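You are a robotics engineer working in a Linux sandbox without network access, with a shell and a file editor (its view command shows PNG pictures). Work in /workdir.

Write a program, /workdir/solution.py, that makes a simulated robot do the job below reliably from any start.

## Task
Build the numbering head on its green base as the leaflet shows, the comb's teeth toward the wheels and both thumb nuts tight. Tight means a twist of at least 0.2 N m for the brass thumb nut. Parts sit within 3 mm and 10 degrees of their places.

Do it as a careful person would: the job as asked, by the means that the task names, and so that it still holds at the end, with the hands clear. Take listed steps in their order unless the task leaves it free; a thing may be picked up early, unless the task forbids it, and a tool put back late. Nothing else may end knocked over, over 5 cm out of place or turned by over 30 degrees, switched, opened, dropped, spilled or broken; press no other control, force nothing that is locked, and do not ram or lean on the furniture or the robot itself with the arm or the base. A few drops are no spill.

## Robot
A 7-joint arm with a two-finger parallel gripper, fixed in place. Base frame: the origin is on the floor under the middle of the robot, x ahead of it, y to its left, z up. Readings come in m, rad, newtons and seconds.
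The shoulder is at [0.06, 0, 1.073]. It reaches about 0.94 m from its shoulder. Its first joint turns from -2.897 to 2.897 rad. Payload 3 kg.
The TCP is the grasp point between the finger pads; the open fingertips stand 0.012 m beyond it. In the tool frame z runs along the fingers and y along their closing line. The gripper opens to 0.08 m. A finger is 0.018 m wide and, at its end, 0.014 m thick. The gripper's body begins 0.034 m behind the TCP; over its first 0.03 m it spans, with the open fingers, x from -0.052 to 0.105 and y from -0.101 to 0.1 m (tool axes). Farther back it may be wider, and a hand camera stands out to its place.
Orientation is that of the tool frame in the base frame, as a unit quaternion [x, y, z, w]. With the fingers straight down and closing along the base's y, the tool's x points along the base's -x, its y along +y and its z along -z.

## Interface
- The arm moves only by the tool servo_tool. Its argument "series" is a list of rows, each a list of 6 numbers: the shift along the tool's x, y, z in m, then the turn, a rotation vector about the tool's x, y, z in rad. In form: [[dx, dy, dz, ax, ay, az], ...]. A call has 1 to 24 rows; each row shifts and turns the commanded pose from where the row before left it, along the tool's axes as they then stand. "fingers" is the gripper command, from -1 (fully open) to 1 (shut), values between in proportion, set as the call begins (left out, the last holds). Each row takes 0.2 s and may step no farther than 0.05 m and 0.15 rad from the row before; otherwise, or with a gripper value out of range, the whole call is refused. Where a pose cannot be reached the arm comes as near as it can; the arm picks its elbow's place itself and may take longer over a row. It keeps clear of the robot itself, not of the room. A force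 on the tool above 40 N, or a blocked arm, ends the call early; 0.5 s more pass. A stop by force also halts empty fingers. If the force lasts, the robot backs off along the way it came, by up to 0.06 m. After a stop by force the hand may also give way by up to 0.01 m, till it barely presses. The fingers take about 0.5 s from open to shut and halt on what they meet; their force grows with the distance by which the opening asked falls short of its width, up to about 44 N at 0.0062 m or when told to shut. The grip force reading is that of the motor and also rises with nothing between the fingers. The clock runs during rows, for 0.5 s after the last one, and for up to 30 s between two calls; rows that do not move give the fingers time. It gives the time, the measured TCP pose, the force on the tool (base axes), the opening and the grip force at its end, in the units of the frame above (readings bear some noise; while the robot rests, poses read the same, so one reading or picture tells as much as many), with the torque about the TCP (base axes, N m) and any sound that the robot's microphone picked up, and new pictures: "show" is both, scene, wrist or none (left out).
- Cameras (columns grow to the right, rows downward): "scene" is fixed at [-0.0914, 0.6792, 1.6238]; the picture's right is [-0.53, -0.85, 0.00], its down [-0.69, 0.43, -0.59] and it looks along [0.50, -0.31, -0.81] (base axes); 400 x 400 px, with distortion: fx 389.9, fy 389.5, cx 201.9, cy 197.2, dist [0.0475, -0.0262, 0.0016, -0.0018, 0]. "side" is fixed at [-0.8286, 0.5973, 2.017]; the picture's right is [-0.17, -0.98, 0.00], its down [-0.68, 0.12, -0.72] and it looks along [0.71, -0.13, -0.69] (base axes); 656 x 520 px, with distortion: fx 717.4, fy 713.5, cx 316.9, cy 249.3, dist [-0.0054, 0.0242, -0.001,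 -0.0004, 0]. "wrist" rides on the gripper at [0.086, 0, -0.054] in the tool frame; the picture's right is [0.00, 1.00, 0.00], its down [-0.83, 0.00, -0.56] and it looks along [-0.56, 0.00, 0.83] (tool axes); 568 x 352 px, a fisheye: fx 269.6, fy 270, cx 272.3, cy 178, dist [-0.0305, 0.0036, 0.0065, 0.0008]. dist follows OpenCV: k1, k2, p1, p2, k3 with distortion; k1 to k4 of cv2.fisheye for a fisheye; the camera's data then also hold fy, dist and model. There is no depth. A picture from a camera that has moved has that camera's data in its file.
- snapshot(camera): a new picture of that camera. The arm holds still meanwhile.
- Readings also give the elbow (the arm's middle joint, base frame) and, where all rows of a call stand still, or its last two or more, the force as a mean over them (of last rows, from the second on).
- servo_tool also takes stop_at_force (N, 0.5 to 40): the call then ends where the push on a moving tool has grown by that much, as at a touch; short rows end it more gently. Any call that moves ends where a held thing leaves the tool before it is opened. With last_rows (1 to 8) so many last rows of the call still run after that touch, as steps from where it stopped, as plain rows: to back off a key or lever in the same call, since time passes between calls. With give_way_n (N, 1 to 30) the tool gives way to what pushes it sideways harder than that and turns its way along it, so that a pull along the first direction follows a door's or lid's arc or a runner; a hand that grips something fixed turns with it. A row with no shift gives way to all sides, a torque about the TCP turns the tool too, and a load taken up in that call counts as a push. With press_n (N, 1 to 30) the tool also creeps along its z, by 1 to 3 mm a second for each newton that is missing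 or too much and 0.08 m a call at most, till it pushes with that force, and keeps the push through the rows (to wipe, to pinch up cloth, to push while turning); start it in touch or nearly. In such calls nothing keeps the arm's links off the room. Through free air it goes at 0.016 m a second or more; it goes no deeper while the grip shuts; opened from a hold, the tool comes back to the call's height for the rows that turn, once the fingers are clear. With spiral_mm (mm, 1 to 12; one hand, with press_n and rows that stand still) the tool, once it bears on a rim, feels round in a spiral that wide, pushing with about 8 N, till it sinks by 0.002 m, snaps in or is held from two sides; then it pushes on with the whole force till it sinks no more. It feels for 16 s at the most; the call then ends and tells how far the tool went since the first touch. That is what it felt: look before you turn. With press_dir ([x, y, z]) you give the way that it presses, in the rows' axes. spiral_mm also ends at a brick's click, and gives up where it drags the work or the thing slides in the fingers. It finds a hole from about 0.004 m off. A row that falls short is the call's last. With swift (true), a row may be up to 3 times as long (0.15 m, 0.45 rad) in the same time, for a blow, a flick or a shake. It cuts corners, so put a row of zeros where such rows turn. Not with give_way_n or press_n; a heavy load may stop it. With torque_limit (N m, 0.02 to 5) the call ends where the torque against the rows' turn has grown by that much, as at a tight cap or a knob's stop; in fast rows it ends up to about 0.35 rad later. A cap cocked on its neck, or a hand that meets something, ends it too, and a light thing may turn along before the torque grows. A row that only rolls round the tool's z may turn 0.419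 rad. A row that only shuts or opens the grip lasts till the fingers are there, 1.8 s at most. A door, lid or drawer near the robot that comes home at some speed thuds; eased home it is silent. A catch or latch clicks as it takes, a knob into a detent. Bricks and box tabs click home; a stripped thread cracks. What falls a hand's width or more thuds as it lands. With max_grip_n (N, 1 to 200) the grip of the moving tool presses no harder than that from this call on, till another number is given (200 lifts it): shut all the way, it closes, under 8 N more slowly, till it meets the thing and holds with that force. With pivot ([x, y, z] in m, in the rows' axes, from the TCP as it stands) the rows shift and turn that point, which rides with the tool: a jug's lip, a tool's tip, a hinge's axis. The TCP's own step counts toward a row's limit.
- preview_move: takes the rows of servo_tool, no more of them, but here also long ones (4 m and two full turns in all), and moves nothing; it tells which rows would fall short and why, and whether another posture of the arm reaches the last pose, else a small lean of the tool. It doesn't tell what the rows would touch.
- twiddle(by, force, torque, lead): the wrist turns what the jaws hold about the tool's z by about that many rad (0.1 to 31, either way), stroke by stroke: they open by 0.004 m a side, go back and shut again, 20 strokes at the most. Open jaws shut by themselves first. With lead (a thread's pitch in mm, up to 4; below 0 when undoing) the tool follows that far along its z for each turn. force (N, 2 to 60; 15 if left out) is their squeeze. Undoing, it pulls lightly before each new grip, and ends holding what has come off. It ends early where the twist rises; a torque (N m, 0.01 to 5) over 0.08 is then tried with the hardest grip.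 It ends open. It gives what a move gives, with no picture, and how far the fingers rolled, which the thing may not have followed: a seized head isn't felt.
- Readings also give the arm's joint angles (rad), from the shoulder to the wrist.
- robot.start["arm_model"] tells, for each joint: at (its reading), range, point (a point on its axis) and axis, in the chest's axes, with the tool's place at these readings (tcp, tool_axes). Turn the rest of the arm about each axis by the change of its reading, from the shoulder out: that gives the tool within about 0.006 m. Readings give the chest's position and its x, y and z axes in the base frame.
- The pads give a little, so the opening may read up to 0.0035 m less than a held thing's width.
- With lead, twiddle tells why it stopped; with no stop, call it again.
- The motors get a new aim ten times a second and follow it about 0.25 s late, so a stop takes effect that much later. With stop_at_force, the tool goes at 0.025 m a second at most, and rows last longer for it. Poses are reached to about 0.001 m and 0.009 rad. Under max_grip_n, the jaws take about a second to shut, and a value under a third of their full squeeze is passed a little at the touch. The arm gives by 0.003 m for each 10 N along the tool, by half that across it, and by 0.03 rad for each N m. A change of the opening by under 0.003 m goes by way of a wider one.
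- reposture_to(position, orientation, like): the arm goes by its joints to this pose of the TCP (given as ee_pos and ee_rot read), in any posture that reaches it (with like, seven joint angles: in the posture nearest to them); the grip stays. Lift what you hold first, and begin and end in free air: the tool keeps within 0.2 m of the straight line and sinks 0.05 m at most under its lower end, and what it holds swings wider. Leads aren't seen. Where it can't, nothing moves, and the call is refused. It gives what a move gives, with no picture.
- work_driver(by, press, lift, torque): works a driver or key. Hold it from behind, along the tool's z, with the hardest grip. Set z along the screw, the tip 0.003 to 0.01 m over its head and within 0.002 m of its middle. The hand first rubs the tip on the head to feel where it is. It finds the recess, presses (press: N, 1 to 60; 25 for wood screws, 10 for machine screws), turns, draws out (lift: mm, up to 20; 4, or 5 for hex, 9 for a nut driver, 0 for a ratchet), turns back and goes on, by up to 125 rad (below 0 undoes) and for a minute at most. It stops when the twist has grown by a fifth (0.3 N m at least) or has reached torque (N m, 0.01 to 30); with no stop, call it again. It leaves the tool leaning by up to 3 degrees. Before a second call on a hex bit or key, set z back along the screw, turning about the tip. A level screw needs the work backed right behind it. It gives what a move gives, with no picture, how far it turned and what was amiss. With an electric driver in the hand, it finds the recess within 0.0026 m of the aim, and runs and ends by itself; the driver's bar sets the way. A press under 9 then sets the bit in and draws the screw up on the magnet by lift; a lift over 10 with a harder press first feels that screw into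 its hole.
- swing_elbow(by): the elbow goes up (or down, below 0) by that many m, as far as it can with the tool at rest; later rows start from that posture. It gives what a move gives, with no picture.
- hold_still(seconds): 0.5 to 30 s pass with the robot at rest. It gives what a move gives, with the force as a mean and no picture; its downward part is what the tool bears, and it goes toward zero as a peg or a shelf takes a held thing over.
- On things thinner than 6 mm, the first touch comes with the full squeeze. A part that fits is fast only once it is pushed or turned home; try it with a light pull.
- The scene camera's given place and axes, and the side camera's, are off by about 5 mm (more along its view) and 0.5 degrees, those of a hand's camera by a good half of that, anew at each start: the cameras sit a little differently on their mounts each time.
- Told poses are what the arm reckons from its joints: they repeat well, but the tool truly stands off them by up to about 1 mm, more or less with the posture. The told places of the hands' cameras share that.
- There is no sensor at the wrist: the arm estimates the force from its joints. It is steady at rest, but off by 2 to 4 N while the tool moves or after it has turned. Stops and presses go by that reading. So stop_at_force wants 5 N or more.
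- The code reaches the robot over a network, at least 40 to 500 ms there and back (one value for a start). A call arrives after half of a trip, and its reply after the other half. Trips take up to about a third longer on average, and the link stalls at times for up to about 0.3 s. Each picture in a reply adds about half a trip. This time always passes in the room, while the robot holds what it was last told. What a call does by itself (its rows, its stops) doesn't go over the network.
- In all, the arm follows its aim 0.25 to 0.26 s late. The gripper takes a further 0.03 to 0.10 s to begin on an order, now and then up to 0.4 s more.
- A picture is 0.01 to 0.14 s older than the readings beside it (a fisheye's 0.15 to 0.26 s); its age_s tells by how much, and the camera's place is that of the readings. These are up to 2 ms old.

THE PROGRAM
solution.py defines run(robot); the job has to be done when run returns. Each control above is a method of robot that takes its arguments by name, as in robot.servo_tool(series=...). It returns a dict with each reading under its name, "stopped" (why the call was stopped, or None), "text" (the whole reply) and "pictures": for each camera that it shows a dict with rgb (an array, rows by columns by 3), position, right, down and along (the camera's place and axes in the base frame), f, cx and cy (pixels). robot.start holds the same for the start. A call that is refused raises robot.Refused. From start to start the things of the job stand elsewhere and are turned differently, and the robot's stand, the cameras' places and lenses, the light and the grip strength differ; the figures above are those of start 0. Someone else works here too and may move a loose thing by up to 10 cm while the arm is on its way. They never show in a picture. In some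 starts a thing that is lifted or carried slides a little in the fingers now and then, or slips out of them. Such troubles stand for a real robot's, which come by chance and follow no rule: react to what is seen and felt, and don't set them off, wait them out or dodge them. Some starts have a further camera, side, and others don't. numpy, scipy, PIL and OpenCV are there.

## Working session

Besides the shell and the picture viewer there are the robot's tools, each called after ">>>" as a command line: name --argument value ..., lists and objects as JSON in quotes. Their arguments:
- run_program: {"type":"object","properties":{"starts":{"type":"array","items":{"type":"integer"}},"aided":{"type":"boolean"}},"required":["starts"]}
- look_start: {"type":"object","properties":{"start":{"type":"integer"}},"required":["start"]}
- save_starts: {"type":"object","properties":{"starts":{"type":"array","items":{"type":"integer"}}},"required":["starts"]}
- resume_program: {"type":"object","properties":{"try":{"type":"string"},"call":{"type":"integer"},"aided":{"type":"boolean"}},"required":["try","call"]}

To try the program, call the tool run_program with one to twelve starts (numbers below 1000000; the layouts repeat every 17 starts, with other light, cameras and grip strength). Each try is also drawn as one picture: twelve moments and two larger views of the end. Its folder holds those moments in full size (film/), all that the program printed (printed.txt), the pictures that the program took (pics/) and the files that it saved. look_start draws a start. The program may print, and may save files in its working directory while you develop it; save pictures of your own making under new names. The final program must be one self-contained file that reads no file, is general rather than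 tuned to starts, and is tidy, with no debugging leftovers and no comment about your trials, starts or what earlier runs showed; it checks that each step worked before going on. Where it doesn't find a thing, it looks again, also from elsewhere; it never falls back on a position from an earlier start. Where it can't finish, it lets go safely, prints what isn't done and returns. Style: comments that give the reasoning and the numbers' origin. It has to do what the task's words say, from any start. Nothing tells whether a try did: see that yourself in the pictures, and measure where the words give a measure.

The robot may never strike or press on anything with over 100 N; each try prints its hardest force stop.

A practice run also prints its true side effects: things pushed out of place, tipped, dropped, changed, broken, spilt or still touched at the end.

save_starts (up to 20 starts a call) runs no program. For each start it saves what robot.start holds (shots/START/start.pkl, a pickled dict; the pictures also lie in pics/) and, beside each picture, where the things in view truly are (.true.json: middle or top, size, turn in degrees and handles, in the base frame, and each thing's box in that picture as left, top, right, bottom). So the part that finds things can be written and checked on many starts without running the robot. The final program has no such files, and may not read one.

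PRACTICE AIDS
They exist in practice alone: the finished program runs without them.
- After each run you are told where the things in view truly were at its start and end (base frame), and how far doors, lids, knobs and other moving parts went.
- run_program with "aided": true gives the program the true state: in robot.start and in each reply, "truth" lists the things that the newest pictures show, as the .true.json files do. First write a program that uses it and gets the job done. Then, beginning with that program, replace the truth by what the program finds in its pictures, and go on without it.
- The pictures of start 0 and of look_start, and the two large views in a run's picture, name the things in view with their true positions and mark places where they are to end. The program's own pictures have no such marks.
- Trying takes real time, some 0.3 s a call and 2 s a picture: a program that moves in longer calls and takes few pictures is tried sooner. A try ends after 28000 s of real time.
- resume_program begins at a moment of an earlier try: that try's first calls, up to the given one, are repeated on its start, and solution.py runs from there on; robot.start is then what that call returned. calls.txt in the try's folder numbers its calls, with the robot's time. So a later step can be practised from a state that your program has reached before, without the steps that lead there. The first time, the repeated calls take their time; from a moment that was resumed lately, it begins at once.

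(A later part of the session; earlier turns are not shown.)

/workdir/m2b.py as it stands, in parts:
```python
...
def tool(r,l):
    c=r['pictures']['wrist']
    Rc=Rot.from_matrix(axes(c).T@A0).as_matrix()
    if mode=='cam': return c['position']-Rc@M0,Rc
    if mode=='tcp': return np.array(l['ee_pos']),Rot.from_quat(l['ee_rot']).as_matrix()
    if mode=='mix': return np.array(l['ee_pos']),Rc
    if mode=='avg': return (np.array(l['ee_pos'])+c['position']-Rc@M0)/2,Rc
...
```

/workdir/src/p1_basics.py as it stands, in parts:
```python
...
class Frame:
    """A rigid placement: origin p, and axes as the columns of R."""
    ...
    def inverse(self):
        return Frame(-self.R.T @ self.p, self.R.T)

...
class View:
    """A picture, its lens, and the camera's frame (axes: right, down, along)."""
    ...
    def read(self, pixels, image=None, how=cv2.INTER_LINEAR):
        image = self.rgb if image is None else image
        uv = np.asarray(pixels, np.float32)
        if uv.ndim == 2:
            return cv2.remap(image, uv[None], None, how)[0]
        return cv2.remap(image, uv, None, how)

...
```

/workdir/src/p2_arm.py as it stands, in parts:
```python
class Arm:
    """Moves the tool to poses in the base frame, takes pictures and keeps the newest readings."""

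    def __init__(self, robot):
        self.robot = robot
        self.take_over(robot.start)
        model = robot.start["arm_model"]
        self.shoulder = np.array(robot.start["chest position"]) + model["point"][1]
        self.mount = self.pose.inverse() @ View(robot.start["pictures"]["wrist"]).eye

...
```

>>> run_program --starts '[1,2,3,6,7,8,11,12,15,19,25,27]' --aided true

```text
start 1: the program ran to its end; ended at 37 s after 22 calls; force stops 0; side effects: none; picture: runs/009_start1/film.png
truly, at the start (base frame, m): black ratchet middle [0.356, 0.367, 0.763], turned -55.0 degrees; steel number wheel middle [0.07, 0.82, 0.765], turned -76.0 degrees; black ratchet middle [0.393, 0.315, 0.763], turned -42.0 degrees; steel number wheel middle [0.088, 0.752, 0.765], turned -4.0 degrees; black ratchet middle [0.43, 0.262, 0.763], turned -29.0 degrees; steel number wheel middle [0.105, 0.684, 0.765], turned 68.0 degrees; black ratchet middle [0.409, 0.404, 0.763], turned -16.0 degrees; steel number wheel middle [0.138, 0.837, 0.765], turned 140.0 degrees; black ratchet middle [0.446, 0.352, 0.763], turned -3.0 degrees; steel number wheel middle [0.173, 0.701, 0.765], turned -148.0 degrees; brass letter wheel middle [0.155, 0.769, 0.765], turned -76.0 degrees; blue pawl comb middle [0.423, 0.623, 0.775], turned 56.0 degrees; brass sleeve middle [0.231, 0.51, 0.775], turned -111.0 degrees; red top plate middle [0.528, 0.437, 0.759], turned -42.0 degrees; brass thumb nut middle [0.631, 0.477, 0.747], turned -35.0 degrees; brass thumb nut middle [0.486, 0.596, 0.747], turned 133.0 degrees
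truly, at the end (base frame, m): black ratchet middle [0.356, 0.367, 0.763], turned -55.0 degrees; steel number wheel middle [0.07, 0.82, 0.765], turned -76.0 degrees; black ratchet middle [0.393, 0.315, 0.763], turned -42.0 degrees; steel number wheel middle [0.088, 0.752, 0.765], turned -4.0 degrees; black ratchet middle [0.43, 0.262, 0.763], turned -29.0 degrees; steel number wheel middle [0.105, 0.684, 0.765], turned 68.0 degrees; black ratchet middle [0.409, 0.404, 0.763], turned -16.0 degrees; steel number wheel middle [0.138, 0.837, 0.765], turned 140.0 degrees; black ratchet middle [0.446, 0.352, 0.763], turned -3.0 degrees; steel number wheel middle [0.173, 0.701, 0.765], turned -148.0 degrees; brass letter wheel middle [0.155, 0.769, 0.765], turned -76.0 degrees; blue pawl comb middle [0.423, 0.623, 0.775], turned 56.0 degrees; brass sleeve middle [0.231, 0.51, 0.775], turned -111.0 degrees; red top plate middle [0.528, 0.437, 0.759], turned -42.0 degrees; brass thumb nut middle [0.631, 0.477, 0.747], turned -35.0 degrees; brass thumb nut middle [0.486, 0.596, 0.747], turned 133.0 degrees
base 0.322 0.5760000000000001 135.0 0.34886342
base 0.322 0.5760000000000001 135.0 0.51115024
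survey short None

start 2: the program ran to its end; ended at 33 s after 22 calls; force stops 0; side effects: none; picture: runs/009_start2/film.png
truly, at the start (base frame, m): black ratchet middle [0.53, 0.225, 0.763], turned -24.0 degrees; steel number wheel middle [0.257, 0.595, 0.765], turned -47.0 degrees; black ratchet middle [0.589, 0.198, 0.763], turned -11.0 degrees; steel number wheel middle [0.305, 0.544, 0.765], turned 25.0 degrees; black ratchet middle [0.647, 0.172, 0.763], turned 2.0 degrees; steel number wheel middle [0.353, 0.493, 0.765], turned 97.0 degrees; black ratchet middle [0.557, 0.283, 0.763], turned 15.0 degrees; steel number wheel middle [0.308, 0.643, 0.765], turned 169.0 degrees; black ratchet middle [0.615, 0.256, 0.763], turned 28.0 degrees; steel number wheel middle [0.404, 0.541, 0.765], turned -119.0 degrees; brass letter wheel middle [0.356, 0.592, 0.765], turned -47.0 degrees; blue pawl comb middle [0.159, 0.6, 0.775], turned -13.0 degrees; brass sleeve middle [0.474, 0.602, 0.775], turned 5.0 degrees; red top plate middle [0.692, 0.376, 0.759], turned -32.0 degrees; brass thumb nut middle [0.775, 0.402, 0.747], turned 156.0 degrees; brass thumb nut middle [0.695, 0.101, 0.747], turned 21.0 degrees
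truly, at the end (base frame, m): black ratchet middle [0.53, 0.225, 0.763], turned -24.0 degrees; steel number wheel middle [0.257, 0.595, 0.765], turned -47.0 degrees; black ratchet middle [0.589, 0.198, 0.763], turned -11.0 degrees; steel number wheel middle [0.305, 0.544, 0.765], turned 25.0 degrees; black ratchet middle [0.647, 0.172, 0.763], turned 2.0 degrees; steel number wheel middle [0.353, 0.493, 0.765], turned 97.0 degrees; black ratchet middle [0.557, 0.283, 0.763], turned 15.0 degrees; steel number wheel middle [0.308, 0.643, 0.765], turned 169.0 degrees; black ratchet middle [0.615, 0.256, 0.763], turned 28.0 degrees; steel number wheel middle [0.404, 0.541, 0.765], turned -119.0 degrees; brass letter wheel middle [0.356, 0.592, 0.765], turned -47.0 degrees; blue pawl comb middle [0.159, 0.6, 0.775], turned -13.0 degrees; brass sleeve middle [0.474, 0.602, 0.775], turned 5.0 degrees; red top plate middle [0.692, 0.376, 0.759], turned -32.0 degrees; brass thumb nut middle [0.775, 0.402, 0.747], turned 156.0 degrees; brass thumb nut middle [0.695, 0.101, 0.747], turned 21.0 degrees
base 0.506 0.46399999999999997 135.0 0.5310264
base 0.506 0.46399999999999997 135.0 0.7712834

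start 3: the program ran to its end; ended at 33 s after 22 calls; force stops 0; side effects: none; picture: runs/009_start3/film.png
truly, at the start (base frame, m): black ratchet middle [0.491, 0.319, 0.763], turned -45.0 degrees; steel number wheel middle [0.192, 0.772, 0.765], turned -51.0 degrees; black ratchet middle [0.536, 0.274, 0.763], turned -32.0 degrees; steel number wheel middle [0.236, 0.717, 0.765], turned 21.0 degrees; black ratchet middle [0.582, 0.229, 0.763], turned -19.0 degrees; steel number wheel middle [0.28, 0.662, 0.765], turned 93.0 degrees; black ratchet middle [0.536, 0.364, 0.763], turned -6.0 degrees; steel number wheel middle [0.247, 0.815, 0.765], turned 165.0 degrees; black ratchet middle [0.582, 0.319, 0.763], turned 7.0 degrees; steel number wheel middle [0.334, 0.706, 0.765], turned -123.0 degrees; brass letter wheel middle [0.291, 0.761, 0.765], turned -51.0 degrees; blue pawl comb middle [0.48, 0.657, 0.775], turned 142.0 degrees; brass sleeve middle [0.113, 0.714, 0.775], turned -13.0 degrees; red top plate middle [0.653, 0.401, 0.759], turned -29.0 degrees; brass thumb nut middle [0.528, 0.158, 0.747], turned -17.0 degrees; brass thumb nut middle [0.818, 0.392, 0.747], turned -128.0 degrees
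truly, at the end (base frame, m): black ratchet middle [0.491, 0.319, 0.763], turned -45.0 degrees; steel number wheel middle [0.192, 0.772, 0.765], turned -51.0 degrees; black ratchet middle [0.536, 0.274, 0.763], turned -32.0 degrees; steel number wheel middle [0.236, 0.717, 0.765], turned 21.0 degrees; black ratchet middle [0.582, 0.229, 0.763], turned -19.0 degrees; steel number wheel middle [0.28, 0.662, 0.765], turned 93.0 degrees; black ratchet middle [0.536, 0.364, 0.763], turned -6.0 degrees; steel number wheel middle [0.247, 0.815, 0.765], turned 165.0 degrees; black ratchet middle [0.582, 0.319, 0.763], turned 7.0 degrees; steel number wheel middle [0.334, 0.706, 0.765], turned -123.0 degrees; brass letter wheel middle [0.291, 0.761, 0.765], turned -51.0 degrees; blue pawl comb middle [0.48, 0.657, 0.775], turned 142.0 degrees; brass sleeve middle [0.113, 0.714, 0.775], turned -13.0 degrees; red top plate middle [0.653, 0.401, 0.759], turned -29.0 degrees; brass thumb nut middle [0.528, 0.158, 0.747], turned -17.0 degrees; brass thumb nut middle [0.818, 0.392, 0.747], turned -128.0 degrees
base 0.434 0.536 135.0 0.43444386
base 0.434 0.536 135.0 0.6158018
survey short None

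start 6: the program ran to its end; ended at 37 s after 22 calls; force stops 0; side effects: none; picture: runs/009_start6/film.png
truly, at the start (base frame, m): black ratchet middle [0.492, 0.289, 0.763], turned -48.0 degrees; steel number wheel middle [0.219, 0.695, 0.765], turned -51.0 degrees; black ratchet middle [0.535, 0.241, 0.763], turned -35.0 degrees; steel number wheel middle [0.262, 0.64, 0.765], turned 21.0 degrees; black ratchet middle [0.578, 0.194, 0.763], turned -22.0 degrees; steel number wheel middle [0.306, 0.585, 0.765], turned 93.0 degrees; black ratchet middle [0.539, 0.332, 0.763], turned -9.0 degrees; steel number wheel middle [0.273, 0.738, 0.765], turned 165.0 degrees; black ratchet middle [0.582, 0.285, 0.763], turned 4.0 degrees; steel number wheel middle [0.361, 0.629, 0.765], turned -123.0 degrees; brass letter wheel middle [0.317, 0.684, 0.765], turned -51.0 degrees; blue pawl comb middle [0.175, 0.754, 0.775], turned 12.0 degrees; brass sleeve middle [0.485, 0.633, 0.775], turned 87.0 degrees; red top plate middle [0.673, 0.386, 0.759], turned -78.0 degrees; brass thumb nut middle [0.54, 0.102, 0.747], turned -176.0 degrees; brass thumb nut middle [0.389, 0.239, 0.747], turned 159.0 degrees
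truly, at the end (base frame, m): black ratchet middle [0.492, 0.289, 0.763], turned -48.0 degrees; steel number wheel middle [0.219, 0.695, 0.765], turned -51.0 degrees; black ratchet middle [0.535, 0.241, 0.763], turned -35.0 degrees; steel number wheel middle [0.262, 0.64, 0.765], turned 21.0 degrees; black ratchet middle [0.578, 0.194, 0.763], turned -22.0 degrees; steel number wheel middle [0.306, 0.585, 0.765], turned 93.0 degrees; black ratchet middle [0.539, 0.332, 0.763], turned -9.0 degrees; steel number wheel middle [0.273, 0.738, 0.765], turned 165.0 degrees; black ratchet middle [0.582, 0.285, 0.763], turned 4.0 degrees; steel number wheel middle [0.361, 0.629, 0.765], turned -123.0 degrees; brass letter wheel middle [0.317, 0.684, 0.765], turned -51.0 degrees; blue pawl comb middle [0.175, 0.754, 0.775], turned 12.0 degrees; brass sleeve middle [0.485, 0.633, 0.775], turned 87.0 degrees; red top plate middle [0.673, 0.386, 0.759], turned -78.0 degrees; brass thumb nut middle [0.54, 0.102, 0.747], turned -176.0 degrees; brass thumb nut middle [0.389, 0.239, 0.747], turned 159.0 degrees
base 0.434 0.472 135.0 0.3252111
base 0.438 0.46799999999999997 135.0 0.5265897

start 7: the program ran to its end; ended at 31 s after 22 calls; force stops 0; side effects: none; picture: runs/009_start7/film.png
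truly, at the start (base frame, m): black ratchet middle [0.403, -0.017, 0.763], turned -107.0 degrees; steel number wheel middle [0.486, 0.421, 0.765], turned -80.0 degrees; black ratchet middle [0.384, -0.079, 0.763], turned -94.0 degrees; steel number wheel middle [0.499, 0.352, 0.765], turned -8.0 degrees; black ratchet middle [0.365, -0.14, 0.763], turned -81.0 degrees; steel number wheel middle [0.511, 0.284, 0.765], turned 64.0 degrees; black ratchet middle [0.465, -0.037, 0.763], turned -68.0 degrees; steel number wheel middle [0.555, 0.434, 0.765], turned 136.0 degrees; black ratchet middle [0.445, -0.098, 0.763], turned -55.0 degrees; steel number wheel middle [0.58, 0.296, 0.765], turned -152.0 degrees; brass letter wheel middle [0.568, 0.365, 0.765], turned -80.0 degrees; blue pawl comb middle [0.711, 0.131, 0.775], turned -77.0 degrees; brass sleeve middle [0.394, 0.438, 0.775], turned -171.0 degrees; red top plate middle [0.579, -0.097, 0.759], turned -94.0 degrees; brass thumb nut middle [0.669, -0.055, 0.747], turned -89.0 degrees; brass thumb nut middle [0.48, -0.306, 0.747], turned -1.0 degrees
truly, at the end (base frame, m): black ratchet middle [0.403, -0.017, 0.763], turned -107.0 degrees; steel number wheel middle [0.486, 0.421, 0.765], turned -80.0 degrees; black ratchet middle [0.384, -0.079, 0.763], turned -94.0 degrees; steel number wheel middle [0.499, 0.352, 0.765], turned -8.0 degrees; black ratchet middle [0.365, -0.14, 0.763], turned -81.0 degrees; steel number wheel middle [0.511, 0.284, 0.765], turned 64.0 degrees; black ratchet middle [0.465, -0.037, 0.763], turned -68.0 degrees; steel number wheel middle [0.555, 0.434, 0.765], turned 136.0 degrees; black ratchet middle [0.445, -0.098, 0.763], turned -55.0 degrees; steel number wheel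 middle [0.58, 0.296, 0.765], turned -152.0 degrees; brass letter wheel middle [0.568, 0.365, 0.765], turned -80.0 degrees; blue pawl comb middle [0.711, 0.131, 0.775], turned -77.0 degrees; brass sleeve middle [0.394, 0.438, 0.775], turned -171.0 degrees; red top plate middle [0.579, -0.097, 0.759], turned -94.0 degrees; brass thumb nut middle [0.669, -0.055, 0.747], turned -89.0 degrees; brass thumb nut middle [0.48, -0.306, 0.747], turned -1.0 degrees
base 0.534 0.124 90.0 0.3486325
base 0.534 0.124 90.0 0.53904784

start 8: the program ran to its end; ended at 29 s after 22 calls; force stops 0; side effects: none; picture: runs/009_start8/film.png
truly, at the start (base frame, m): black ratchet middle [0.389, 0.228, 0.763], turned -48.0 degrees; steel number wheel middle [0.062, 0.616, 0.765], turned -55.0 degrees; black ratchet middle [0.431, 0.181, 0.763], turned -35.0 degrees; steel number wheel middle [0.103, 0.559, 0.765], turned 17.0 degrees; black ratchet middle [0.474, 0.133, 0.763], turned -22.0 degrees; steel number wheel middle [0.143, 0.502, 0.765], turned 89.0 degrees; black ratchet middle [0.436, 0.271, 0.763], turned -9.0 degrees; steel number wheel middle [0.119, 0.657, 0.765], turned 161.0 degrees; black ratchet middle [0.479, 0.223, 0.763], turned 4.0 degrees; steel number wheel middle [0.2, 0.542, 0.765], turned -127.0 degrees; brass letter wheel middle [0.16, 0.599, 0.765], turned -55.0 degrees; blue pawl comb middle [0.19, 0.717, 0.775], turned 170.0 degrees; brass sleeve middle [0.196, 0.412, 0.775], turned -3.0 degrees; red top plate middle [0.492, 0.366, 0.759], turned -59.0 degrees; brass thumb nut middle [0.333, 0.162, 0.747], turned -82.0 degrees; brass thumb nut middle [0.649, 0.29, 0.747], turned 77.0 degrees
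truly, at the end (base frame, m): black ratchet middle [0.389, 0.228, 0.763], turned -48.0 degrees; steel number wheel middle [0.062, 0.616, 0.765], turned -55.0 degrees; black ratchet middle [0.431, 0.181, 0.763], turned -35.0 degrees; steel number wheel middle [0.103, 0.559, 0.765], turned 17.0 degrees; black ratchet middle [0.474, 0.133, 0.763], turned -22.0 degrees; steel number wheel middle [0.143, 0.502, 0.765], turned 89.0 degrees; black ratchet middle [0.436, 0.271, 0.763], turned -9.0 degrees; steel number wheel middle [0.119, 0.657, 0.765], turned 161.0 degrees; black ratchet middle [0.479, 0.223, 0.763], turned 4.0 degrees; steel number wheel middle [0.2, 0.542, 0.765], turned -127.0 degrees; brass letter wheel middle [0.16, 0.599, 0.765], turned -55.0 degrees; blue pawl comb middle [0.19, 0.717, 0.775], turned 170.0 degrees; brass sleeve middle [0.196, 0.412, 0.775], turned -3.0 degrees; red top plate middle [0.492, 0.366, 0.759], turned -59.0 degrees; brass thumb nut middle [0.333, 0.162, 0.747], turned -82.0 degrees; brass thumb nut middle [0.649, 0.29, 0.747], turned 77.0 degrees
base 0.334 0.44 135.0 0.43266973
base 0.33 0.436 135.0 0.5126872

start 11: the program ran to its end; ended at 31 s after 22 calls; force stops 0; side effects: none; picture: runs/009_start11/film.png
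truly, at the start (base frame, m): black ratchet middle [0.428, 0.214, 0.763], turned -56.0 degrees; steel number wheel middle [0.181, 0.676, 0.765], turned -62.0 degrees; black ratchet middle [0.463, 0.161, 0.763], turned -43.0 degrees; steel number wheel middle [0.214, 0.615, 0.765], turned 10.0 degrees; black ratchet middle [0.499, 0.108, 0.763], turned -30.0 degrees; steel number wheel middle [0.247, 0.553, 0.765], turned 82.0 degrees; black ratchet middle [0.481, 0.25, 0.763], turned -17.0 degrees; steel number wheel middle [0.242, 0.71, 0.765], turned 154.0 degrees; black ratchet middle [0.516, 0.197, 0.763], turned -4.0 degrees; steel number wheel middle [0.308, 0.586, 0.765], turned -134.0 degrees; brass letter wheel middle [0.275, 0.648, 0.765], turned -62.0 degrees; blue pawl comb middle [0.124, 0.449, 0.775], turned 27.0 degrees; brass sleeve middle [0.486, 0.495, 0.775], turned 135.0 degrees; red top plate middle [0.567, 0.284, 0.759], turned -41.0 degrees; brass thumb nut middle [0.282, 0.288, 0.747], turned -147.0 degrees; brass thumb nut middle [0.641, 0.094, 0.747], turned 57.0 degrees
truly, at the end (base frame, m): black ratchet middle [0.428, 0.214, 0.763], turned -56.0 degrees; steel number wheel middle [0.181, 0.676, 0.765], turned -62.0 degrees; black ratchet middle [0.463, 0.161, 0.763], turned -43.0 degrees; steel number wheel middle [0.214, 0.615, 0.765], turned 10.0 degrees; black ratchet middle [0.499, 0.108, 0.763], turned -30.0 degrees; steel number wheel middle [0.247, 0.553, 0.765], turned 82.0 degrees; black ratchet middle [0.481, 0.25, 0.763], turned -17.0 degrees; steel number wheel middle [0.242, 0.71, 0.765], turned 154.0 degrees; black ratchet middle [0.516, 0.197, 0.763], turned -4.0 degrees; steel number wheel middle [0.308, 0.586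, 0.765], turned -134.0 degrees; brass letter wheel middle [0.275, 0.648, 0.765], turned -62.0 degrees; blue pawl comb middle [0.124, 0.449, 0.775], turned 27.0 degrees; brass sleeve middle [0.486, 0.495, 0.775], turned 135.0 degrees; red top plate middle [0.567, 0.284, 0.759], turned -41.0 degrees; brass thumb nut middle [0.282, 0.288, 0.747], turned -147.0 degrees; brass thumb nut middle [0.641, 0.094, 0.747], turned 57.0 degrees
base 0.406 0.432 135.0 0.22936004
base 0.406 0.432 135.0 0.42025307

start 12: the program ran to its end; ended at 36 s after 22 calls; force stops 0; side effects: none; picture: runs/009_start12/film.png
truly, at the start (base frame, m): black ratchet middle [0.332, 0.259, 0.763], turned -51.0 degrees; steel number wheel middle [0.143, 0.645, 0.765], turned -41.0 degrees; black ratchet middle [0.373, 0.209, 0.763], turned -38.0 degrees; steel number wheel middle [0.196, 0.599, 0.765], turned 31.0 degrees; black ratchet middle [0.413, 0.16, 0.763], turned -25.0 degrees; steel number wheel middle [0.249, 0.554, 0.765], turned 103.0 degrees; black ratchet middle [0.381, 0.299, 0.763], turned -12.0 degrees; steel number wheel middle [0.188, 0.698, 0.765], turned 175.0 degrees; black ratchet middle [0.422, 0.25, 0.763], turned 1.0 degrees; steel number wheel middle [0.295, 0.607, 0.765], turned -113.0 degrees; brass letter wheel middle [0.241, 0.653, 0.765], turned -41.0 degrees; blue pawl comb middle [0.083, 0.544, 0.775], turned 69.0 degrees; brass sleeve middle [0.418, 0.619, 0.775], turned -16.0 degrees; red top plate middle [0.589, 0.285, 0.759], turned -61.0 degrees; brass thumb nut middle [0.56, 0.43, 0.747], turned 33.0 degrees; brass thumb nut middle [0.754, 0.341, 0.747], turned 45.0 degrees
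truly, at the end (base frame, m): black ratchet middle [0.332, 0.259, 0.763], turned -51.0 degrees; steel number wheel middle [0.143, 0.645, 0.765], turned -41.0 degrees; black ratchet middle [0.373, 0.209, 0.763], turned -38.0 degrees; steel number wheel middle [0.196, 0.599, 0.765], turned 31.0 degrees; black ratchet middle [0.413, 0.16, 0.763], turned -25.0 degrees; steel number wheel middle [0.249, 0.554, 0.765], turned 103.0 degrees; black ratchet middle [0.381, 0.299, 0.763], turned -12.0 degrees; steel number wheel middle [0.188, 0.698, 0.765], turned 175.0 degrees; black ratchet middle [0.422, 0.25, 0.763], turned 1.0 degrees; steel number wheel middle [0.295, 0.607, 0.765], turned -113.0 degrees; brass letter wheel middle [0.241, 0.653, 0.765], turned -41.0 degrees; blue pawl comb middle [0.083, 0.544, 0.775], turned 69.0 degrees; brass sleeve middle [0.418, 0.619, 0.775], turned -16.0 degrees; red top plate middle [0.589, 0.285, 0.759], turned -61.0 degrees; brass thumb nut middle [0.56, 0.43, 0.747], turned 33.0 degrees; brass thumb nut middle [0.754, 0.341, 0.747], turned 45.0 degrees
base 0.398 0.432 135.0 0.37831503
base 0.398 0.432 135.0 0.5618874

start 15: the program ran to its end; ended at 34 s after 22 calls; force stops 0; side effects: none; picture: runs/009_start15/film.png
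truly, at the start (base frame, m): black ratchet middle [0.499, 0.358, 0.763], turned -73.0 degrees; steel number wheel middle [0.136, 0.727, 0.765], turned -48.0 degrees; black ratchet middle [0.517, 0.297, 0.763], turned -60.0 degrees; steel number wheel middle [0.183, 0.675, 0.765], turned 24.0 degrees; black ratchet middle [0.536, 0.236, 0.763], turned -47.0 degrees; steel number wheel middle [0.23, 0.623, 0.765], turned 96.0 degrees; black ratchet middle [0.56, 0.377, 0.763], turned -34.0 degrees; steel number wheel middle [0.189, 0.774, 0.765], turned 168.0 degrees; black ratchet middle [0.579, 0.315, 0.763], turned -21.0 degrees; steel number wheel middle [0.282, 0.669, 0.765], turned -120.0 degrees; brass letter wheel middle [0.235, 0.722, 0.765], turned -48.0 degrees; blue pawl comb middle [0.168, 0.53, 0.775], turned -9.0 degrees; brass sleeve middle [0.34, 0.84, 0.775], turned -153.0 degrees; red top plate middle [0.648, 0.434, 0.759], turned -51.0 degrees; brass thumb nut middle [0.826, 0.26, 0.747], turned -76.0 degrees; brass thumb nut middle [0.721, 0.33, 0.747], turned -121.0 degrees
truly, at the end (base frame, m): black ratchet middle [0.499, 0.358, 0.763], turned -73.0 degrees; steel number wheel middle [0.136, 0.727, 0.765], turned -48.0 degrees; black ratchet middle [0.517, 0.297, 0.763], turned -60.0 degrees; steel number wheel middle [0.183, 0.675, 0.765], turned 24.0 degrees; black ratchet middle [0.536, 0.236, 0.763], turned -47.0 degrees; steel number wheel middle [0.23, 0.623, 0.765], turned 96.0 degrees; black ratchet middle [0.56, 0.377, 0.763], turned -34.0 degrees; steel number wheel middle [0.189, 0.774, 0.765], turned 168.0 degrees; black ratchet middle [0.579, 0.315, 0.763], turned -21.0 degrees; steel number wheel middle [0.282, 0.669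, 0.765], turned -120.0 degrees; brass letter wheel middle [0.235, 0.722, 0.765], turned -48.0 degrees; blue pawl comb middle [0.168, 0.53, 0.775], turned -9.0 degrees; brass sleeve middle [0.34, 0.84, 0.775], turned -153.0 degrees; red top plate middle [0.648, 0.434, 0.759], turned -51.0 degrees; brass thumb nut middle [0.826, 0.26, 0.747], turned -76.0 degrees; brass thumb nut middle [0.721, 0.33, 0.747], turned -121.0 degrees
base 0.43 0.54 135.0 0.44218075
base 0.434 0.536 135.0 0.62848735
survey short None

start 19: the program ran to its end; ended at 32 s after 22 calls; force stops 0; side effects: none; picture: runs/009_start19/film.png
truly, at the start (base frame, m): black ratchet middle [0.53, 0.225, 0.763], turned -24.0 degrees; steel number wheel middle [0.257, 0.595, 0.765], turned -47.0 degrees; black ratchet middle [0.589, 0.198, 0.763], turned -11.0 degrees; steel number wheel middle [0.305, 0.544, 0.765], turned 25.0 degrees; black ratchet middle [0.647, 0.172, 0.763], turned 2.0 degrees; steel number wheel middle [0.353, 0.493, 0.765], turned 97.0 degrees; black ratchet middle [0.557, 0.283, 0.763], turned 15.0 degrees; steel number wheel middle [0.308, 0.643, 0.765], turned 169.0 degrees; black ratchet middle [0.615, 0.257, 0.763], turned 28.0 degrees; steel number wheel middle [0.404, 0.541, 0.765], turned -119.0 degrees; brass letter wheel middle [0.356, 0.592, 0.765], turned -47.0 degrees; blue pawl comb middle [0.159, 0.6, 0.775], turned -13.0 degrees; brass sleeve middle [0.474, 0.602, 0.775], turned 5.0 degrees; red top plate middle [0.692, 0.377, 0.759], turned -32.0 degrees; brass thumb nut middle [0.775, 0.403, 0.747], turned 156.0 degrees; brass thumb nut middle [0.695, 0.101, 0.747], turned 21.0 degrees
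truly, at the end (base frame, m): black ratchet middle [0.53, 0.225, 0.763], turned -24.0 degrees; steel number wheel middle [0.257, 0.595, 0.765], turned -47.0 degrees; black ratchet middle [0.589, 0.198, 0.763], turned -11.0 degrees; steel number wheel middle [0.305, 0.544, 0.765], turned 25.0 degrees; black ratchet middle [0.647, 0.172, 0.763], turned 2.0 degrees; steel number wheel middle [0.353, 0.493, 0.765], turned 97.0 degrees; black ratchet middle [0.557, 0.283, 0.763], turned 15.0 degrees; steel number wheel middle [0.308, 0.643, 0.765], turned 169.0 degrees; black ratchet middle [0.615, 0.257, 0.763], turned 28.0 degrees; steel number wheel middle [0.404, 0.541, 0.765], turned -119.0 degrees; brass letter wheel middle [0.356, 0.592, 0.765], turned -47.0 degrees; blue pawl comb middle [0.159, 0.6, 0.775], turned -13.0 degrees; brass sleeve middle [0.474, 0.602, 0.775], turned 5.0 degrees; red top plate middle [0.692, 0.377, 0.759], turned -32.0 degrees; brass thumb nut middle [0.775, 0.403, 0.747], turned 156.0 degrees; brass thumb nut middle [0.695, 0.101, 0.747], turned 21.0 degrees
base 0.51 0.45999999999999996 135.0 0.27888772
base 0.51 0.45999999999999996 135.0 0.47384435

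start 25: the program ran to its end; ended at 31 s after 22 calls; force stops 0; side effects: none; picture: runs/009_start25/film.png
truly, at the start (base frame, m): black ratchet middle [0.389, 0.228, 0.763], turned -48.0 degrees; steel number wheel middle [0.062, 0.616, 0.765], turned -55.0 degrees; black ratchet middle [0.431, 0.181, 0.763], turned -35.0 degrees; steel number wheel middle [0.103, 0.559, 0.765], turned 17.0 degrees; black ratchet middle [0.474, 0.133, 0.763], turned -22.0 degrees; steel number wheel middle [0.143, 0.502, 0.765], turned 89.0 degrees; black ratchet middle [0.436, 0.271, 0.763], turned -9.0 degrees; steel number wheel middle [0.119, 0.657, 0.765], turned 161.0 degrees; black ratchet middle [0.479, 0.223, 0.763], turned 4.0 degrees; steel number wheel middle [0.2, 0.542, 0.765], turned -127.0 degrees; brass letter wheel middle [0.16, 0.599, 0.765], turned -55.0 degrees; blue pawl comb middle [0.19, 0.717, 0.775], turned 170.0 degrees; brass sleeve middle [0.196, 0.412, 0.775], turned -3.0 degrees; red top plate middle [0.492, 0.366, 0.759], turned -59.0 degrees; brass thumb nut middle [0.333, 0.162, 0.747], turned -82.0 degrees; brass thumb nut middle [0.649, 0.29, 0.747], turned 77.0 degrees
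truly, at the end (base frame, m): black ratchet middle [0.389, 0.228, 0.763], turned -48.0 degrees; steel number wheel middle [0.062, 0.616, 0.765], turned -55.0 degrees; black ratchet middle [0.431, 0.181, 0.763], turned -35.0 degrees; steel number wheel middle [0.103, 0.559, 0.765], turned 17.0 degrees; black ratchet middle [0.474, 0.133, 0.763], turned -22.0 degrees; steel number wheel middle [0.143, 0.502, 0.765], turned 89.0 degrees; black ratchet middle [0.436, 0.271, 0.763], turned -9.0 degrees; steel number wheel middle [0.119, 0.657, 0.765], turned 161.0 degrees; black ratchet middle [0.479, 0.223, 0.763], turned 4.0 degrees; steel number wheel middle [0.2, 0.542, 0.765], turned -127.0 degrees; brass letter wheel middle [0.16, 0.599, 0.765], turned -55.0 degrees; blue pawl comb middle [0.19, 0.717, 0.775], turned 170.0 degrees; brass sleeve middle [0.196, 0.412, 0.775], turned -3.0 degrees; red top plate middle [0.492, 0.366, 0.759], turned -59.0 degrees; brass thumb nut middle [0.333, 0.162, 0.747], turned -82.0 degrees; brass thumb nut middle [0.649, 0.29, 0.747], turned 77.0 degrees
base 0.326 0.436 135.0 0.36278158
base 0.33 0.432 135.0 0.53988725

start 27: the program ran to its end; ended at 33 s after 22 calls; force stops 0; side effects: none; picture: runs/009_start27/film.png
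truly, at the start (base frame, m): black ratchet middle [0.296, 0.221, 0.763], turned -45.0 degrees; steel number wheel middle [0.061, 0.582, 0.765], turned -74.0 degrees; black ratchet middle [0.34, 0.175, 0.763], turned -32.0 degrees; steel number wheel middle [0.08, 0.515, 0.765], turned -2.0 degrees; black ratchet middle [0.385, 0.129, 0.763], turned -19.0 degrees; steel number wheel middle [0.1, 0.448, 0.765], turned 70.0 degrees; black ratchet middle [0.341, 0.266, 0.763], turned -6.0 degrees; steel number wheel middle [0.128, 0.602, 0.765], turned 142.0 degrees; black ratchet middle [0.386, 0.22, 0.763], turned 7.0 degrees; steel number wheel middle [0.167, 0.467, 0.765], turned -146.0 degrees; brass letter wheel middle [0.148, 0.535, 0.765], turned -74.0 degrees; blue pawl comb middle [0.391, 0.67, 0.775], turned -137.0 degrees; brass sleeve middle [0.338, 0.523, 0.775], turned -47.0 degrees; red top plate middle [0.546, 0.324, 0.759], turned -69.0 degrees; brass thumb nut middle [0.611, 0.155, 0.747], turned -98.0 degrees; brass thumb nut middle [0.546, 0.141, 0.747], turned 80.0 degrees
truly, at the end (base frame, m): black ratchet middle [0.296, 0.221, 0.763], turned -45.0 degrees; steel number wheel middle [0.061, 0.582, 0.765], turned -74.0 degrees; black ratchet middle [0.34, 0.175, 0.763], turned -32.0 degrees; steel number wheel middle [0.08, 0.515, 0.765], turned -2.0 degrees; black ratchet middle [0.385, 0.129, 0.763], turned -19.0 degrees; steel number wheel middle [0.1, 0.448, 0.765], turned 70.0 degrees; black ratchet middle [0.341, 0.266, 0.763], turned -6.0 degrees; steel number wheel middle [0.128, 0.602, 0.765], turned 142.0 degrees; black ratchet middle [0.386, 0.22, 0.763], turned 7.0 degrees; steel number wheel middle [0.167, 0.467, 0.765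], turned -146.0 degrees; brass letter wheel middle [0.148, 0.535, 0.765], turned -74.0 degrees; blue pawl comb middle [0.391, 0.67, 0.775], turned -137.0 degrees; brass sleeve middle [0.338, 0.523, 0.775], turned -47.0 degrees; red top plate middle [0.546, 0.324, 0.759], turned -69.0 degrees; brass thumb nut middle [0.611, 0.155, 0.747], turned -98.0 degrees; brass thumb nut middle [0.546, 0.141, 0.747], turned 80.0 degrees
base 0.358 0.396 135.0 0.31276995
base 0.362 0.396 135.0 0.5029348
```

```bash
cd /workdir; ls -l --time-style=full-iso runs/009_*/log.pkl | awk '{print $7,$9}'; cat > lab.py <<'E'
"""Offline helpers: load the source pieces and recorded tries."""
import pickle,glob,json,sys,time
for f in sorted(glob.glob('/workdir/src/p*.py')): exec(compile(open(f).read(),f,'exec'))
def load(run):
    return pickle.load(open(f'/workdir/runs/{run}/log.pkl','rb'))
def pose_of(r): return Frame(r['ee_pos'],Rotation.from_quat(r['ee_rot']).as_matrix())
def view_at(log,i,mount=None):
    j=i
    while 'ee_pos' not in log[j][2]: j-=1
    v=View(log[i][2]['pictures']['wrist']); v.tool=pose_of(log[j][2]); v.opening=log[j][2]['opening']
    if mount is None: mount=pose_of(log[0][2]).inverse()@View(log[0][2]['pictures']['wrist']).eye
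    v.mount=mount; v.eye=v.tool@mount
    return v
def sheet(ims,name='a',cols=2):
    ims=[np.ascontiguousarray(np.clip(i,0,255).astype(np.uint8)) for i in ims]
    while len(ims)%cols: ims.append(ims[0]*0)
    cv2.imwrite(f'/workdir/view/{name}.png',np.vstack([np.hstack(ims[k:k+cols]) for k in range(0,len(ims),cols)])[...,::-1])
def label(im,t):
    im=np.ascontiguousarray(np.clip(im,0,255).astype(np.uint8)); cv2.putText(im,str(t),(5,18),0,0.55,(255,255,0),1); return im
R9=[f'009_start{s}' for s in (1,2,3,6,7,8,11,12,15,19,25,27)]
E
python3 - <<'E'
exec(open('/workdir/lab.py').read())
ims=[]
for r in R9:
    log,notes=load(r); ims.append(label(view_at(log,notes[2][0]).rgb,r))
sheet(ims,cols=3)
log,notes=load(R9[3]); sheet([label(view_at(log,n[0]).rgb,n[1]) for n in notes],'b',3)
E
```

```text
00:18:07.047822655 runs/009_start1/log.pkl
00:17:04.559820019 runs/009_start11/log.pkl
00:18:06.623822637 runs/009_start12/log.pkl
00:17:40.600338186 runs/009_start15/log.pkl
00:17:58.777665747 runs/009_start19/log.pkl
00:17:42.100717339 runs/009_start2/log.pkl
00:17:41.763821588 runs/009_start25/log.pkl
00:18:05.524349763 runs/009_start27/log.pkl
00:17:04.033530471 runs/009_start3/log.pkl
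00:17:07.956922218 runs/009_start6/log.pkl
00:17:04.007908073 runs/009_start7/log.pkl
00:17:31.363821149 runs/009_start8/log.pkl
```

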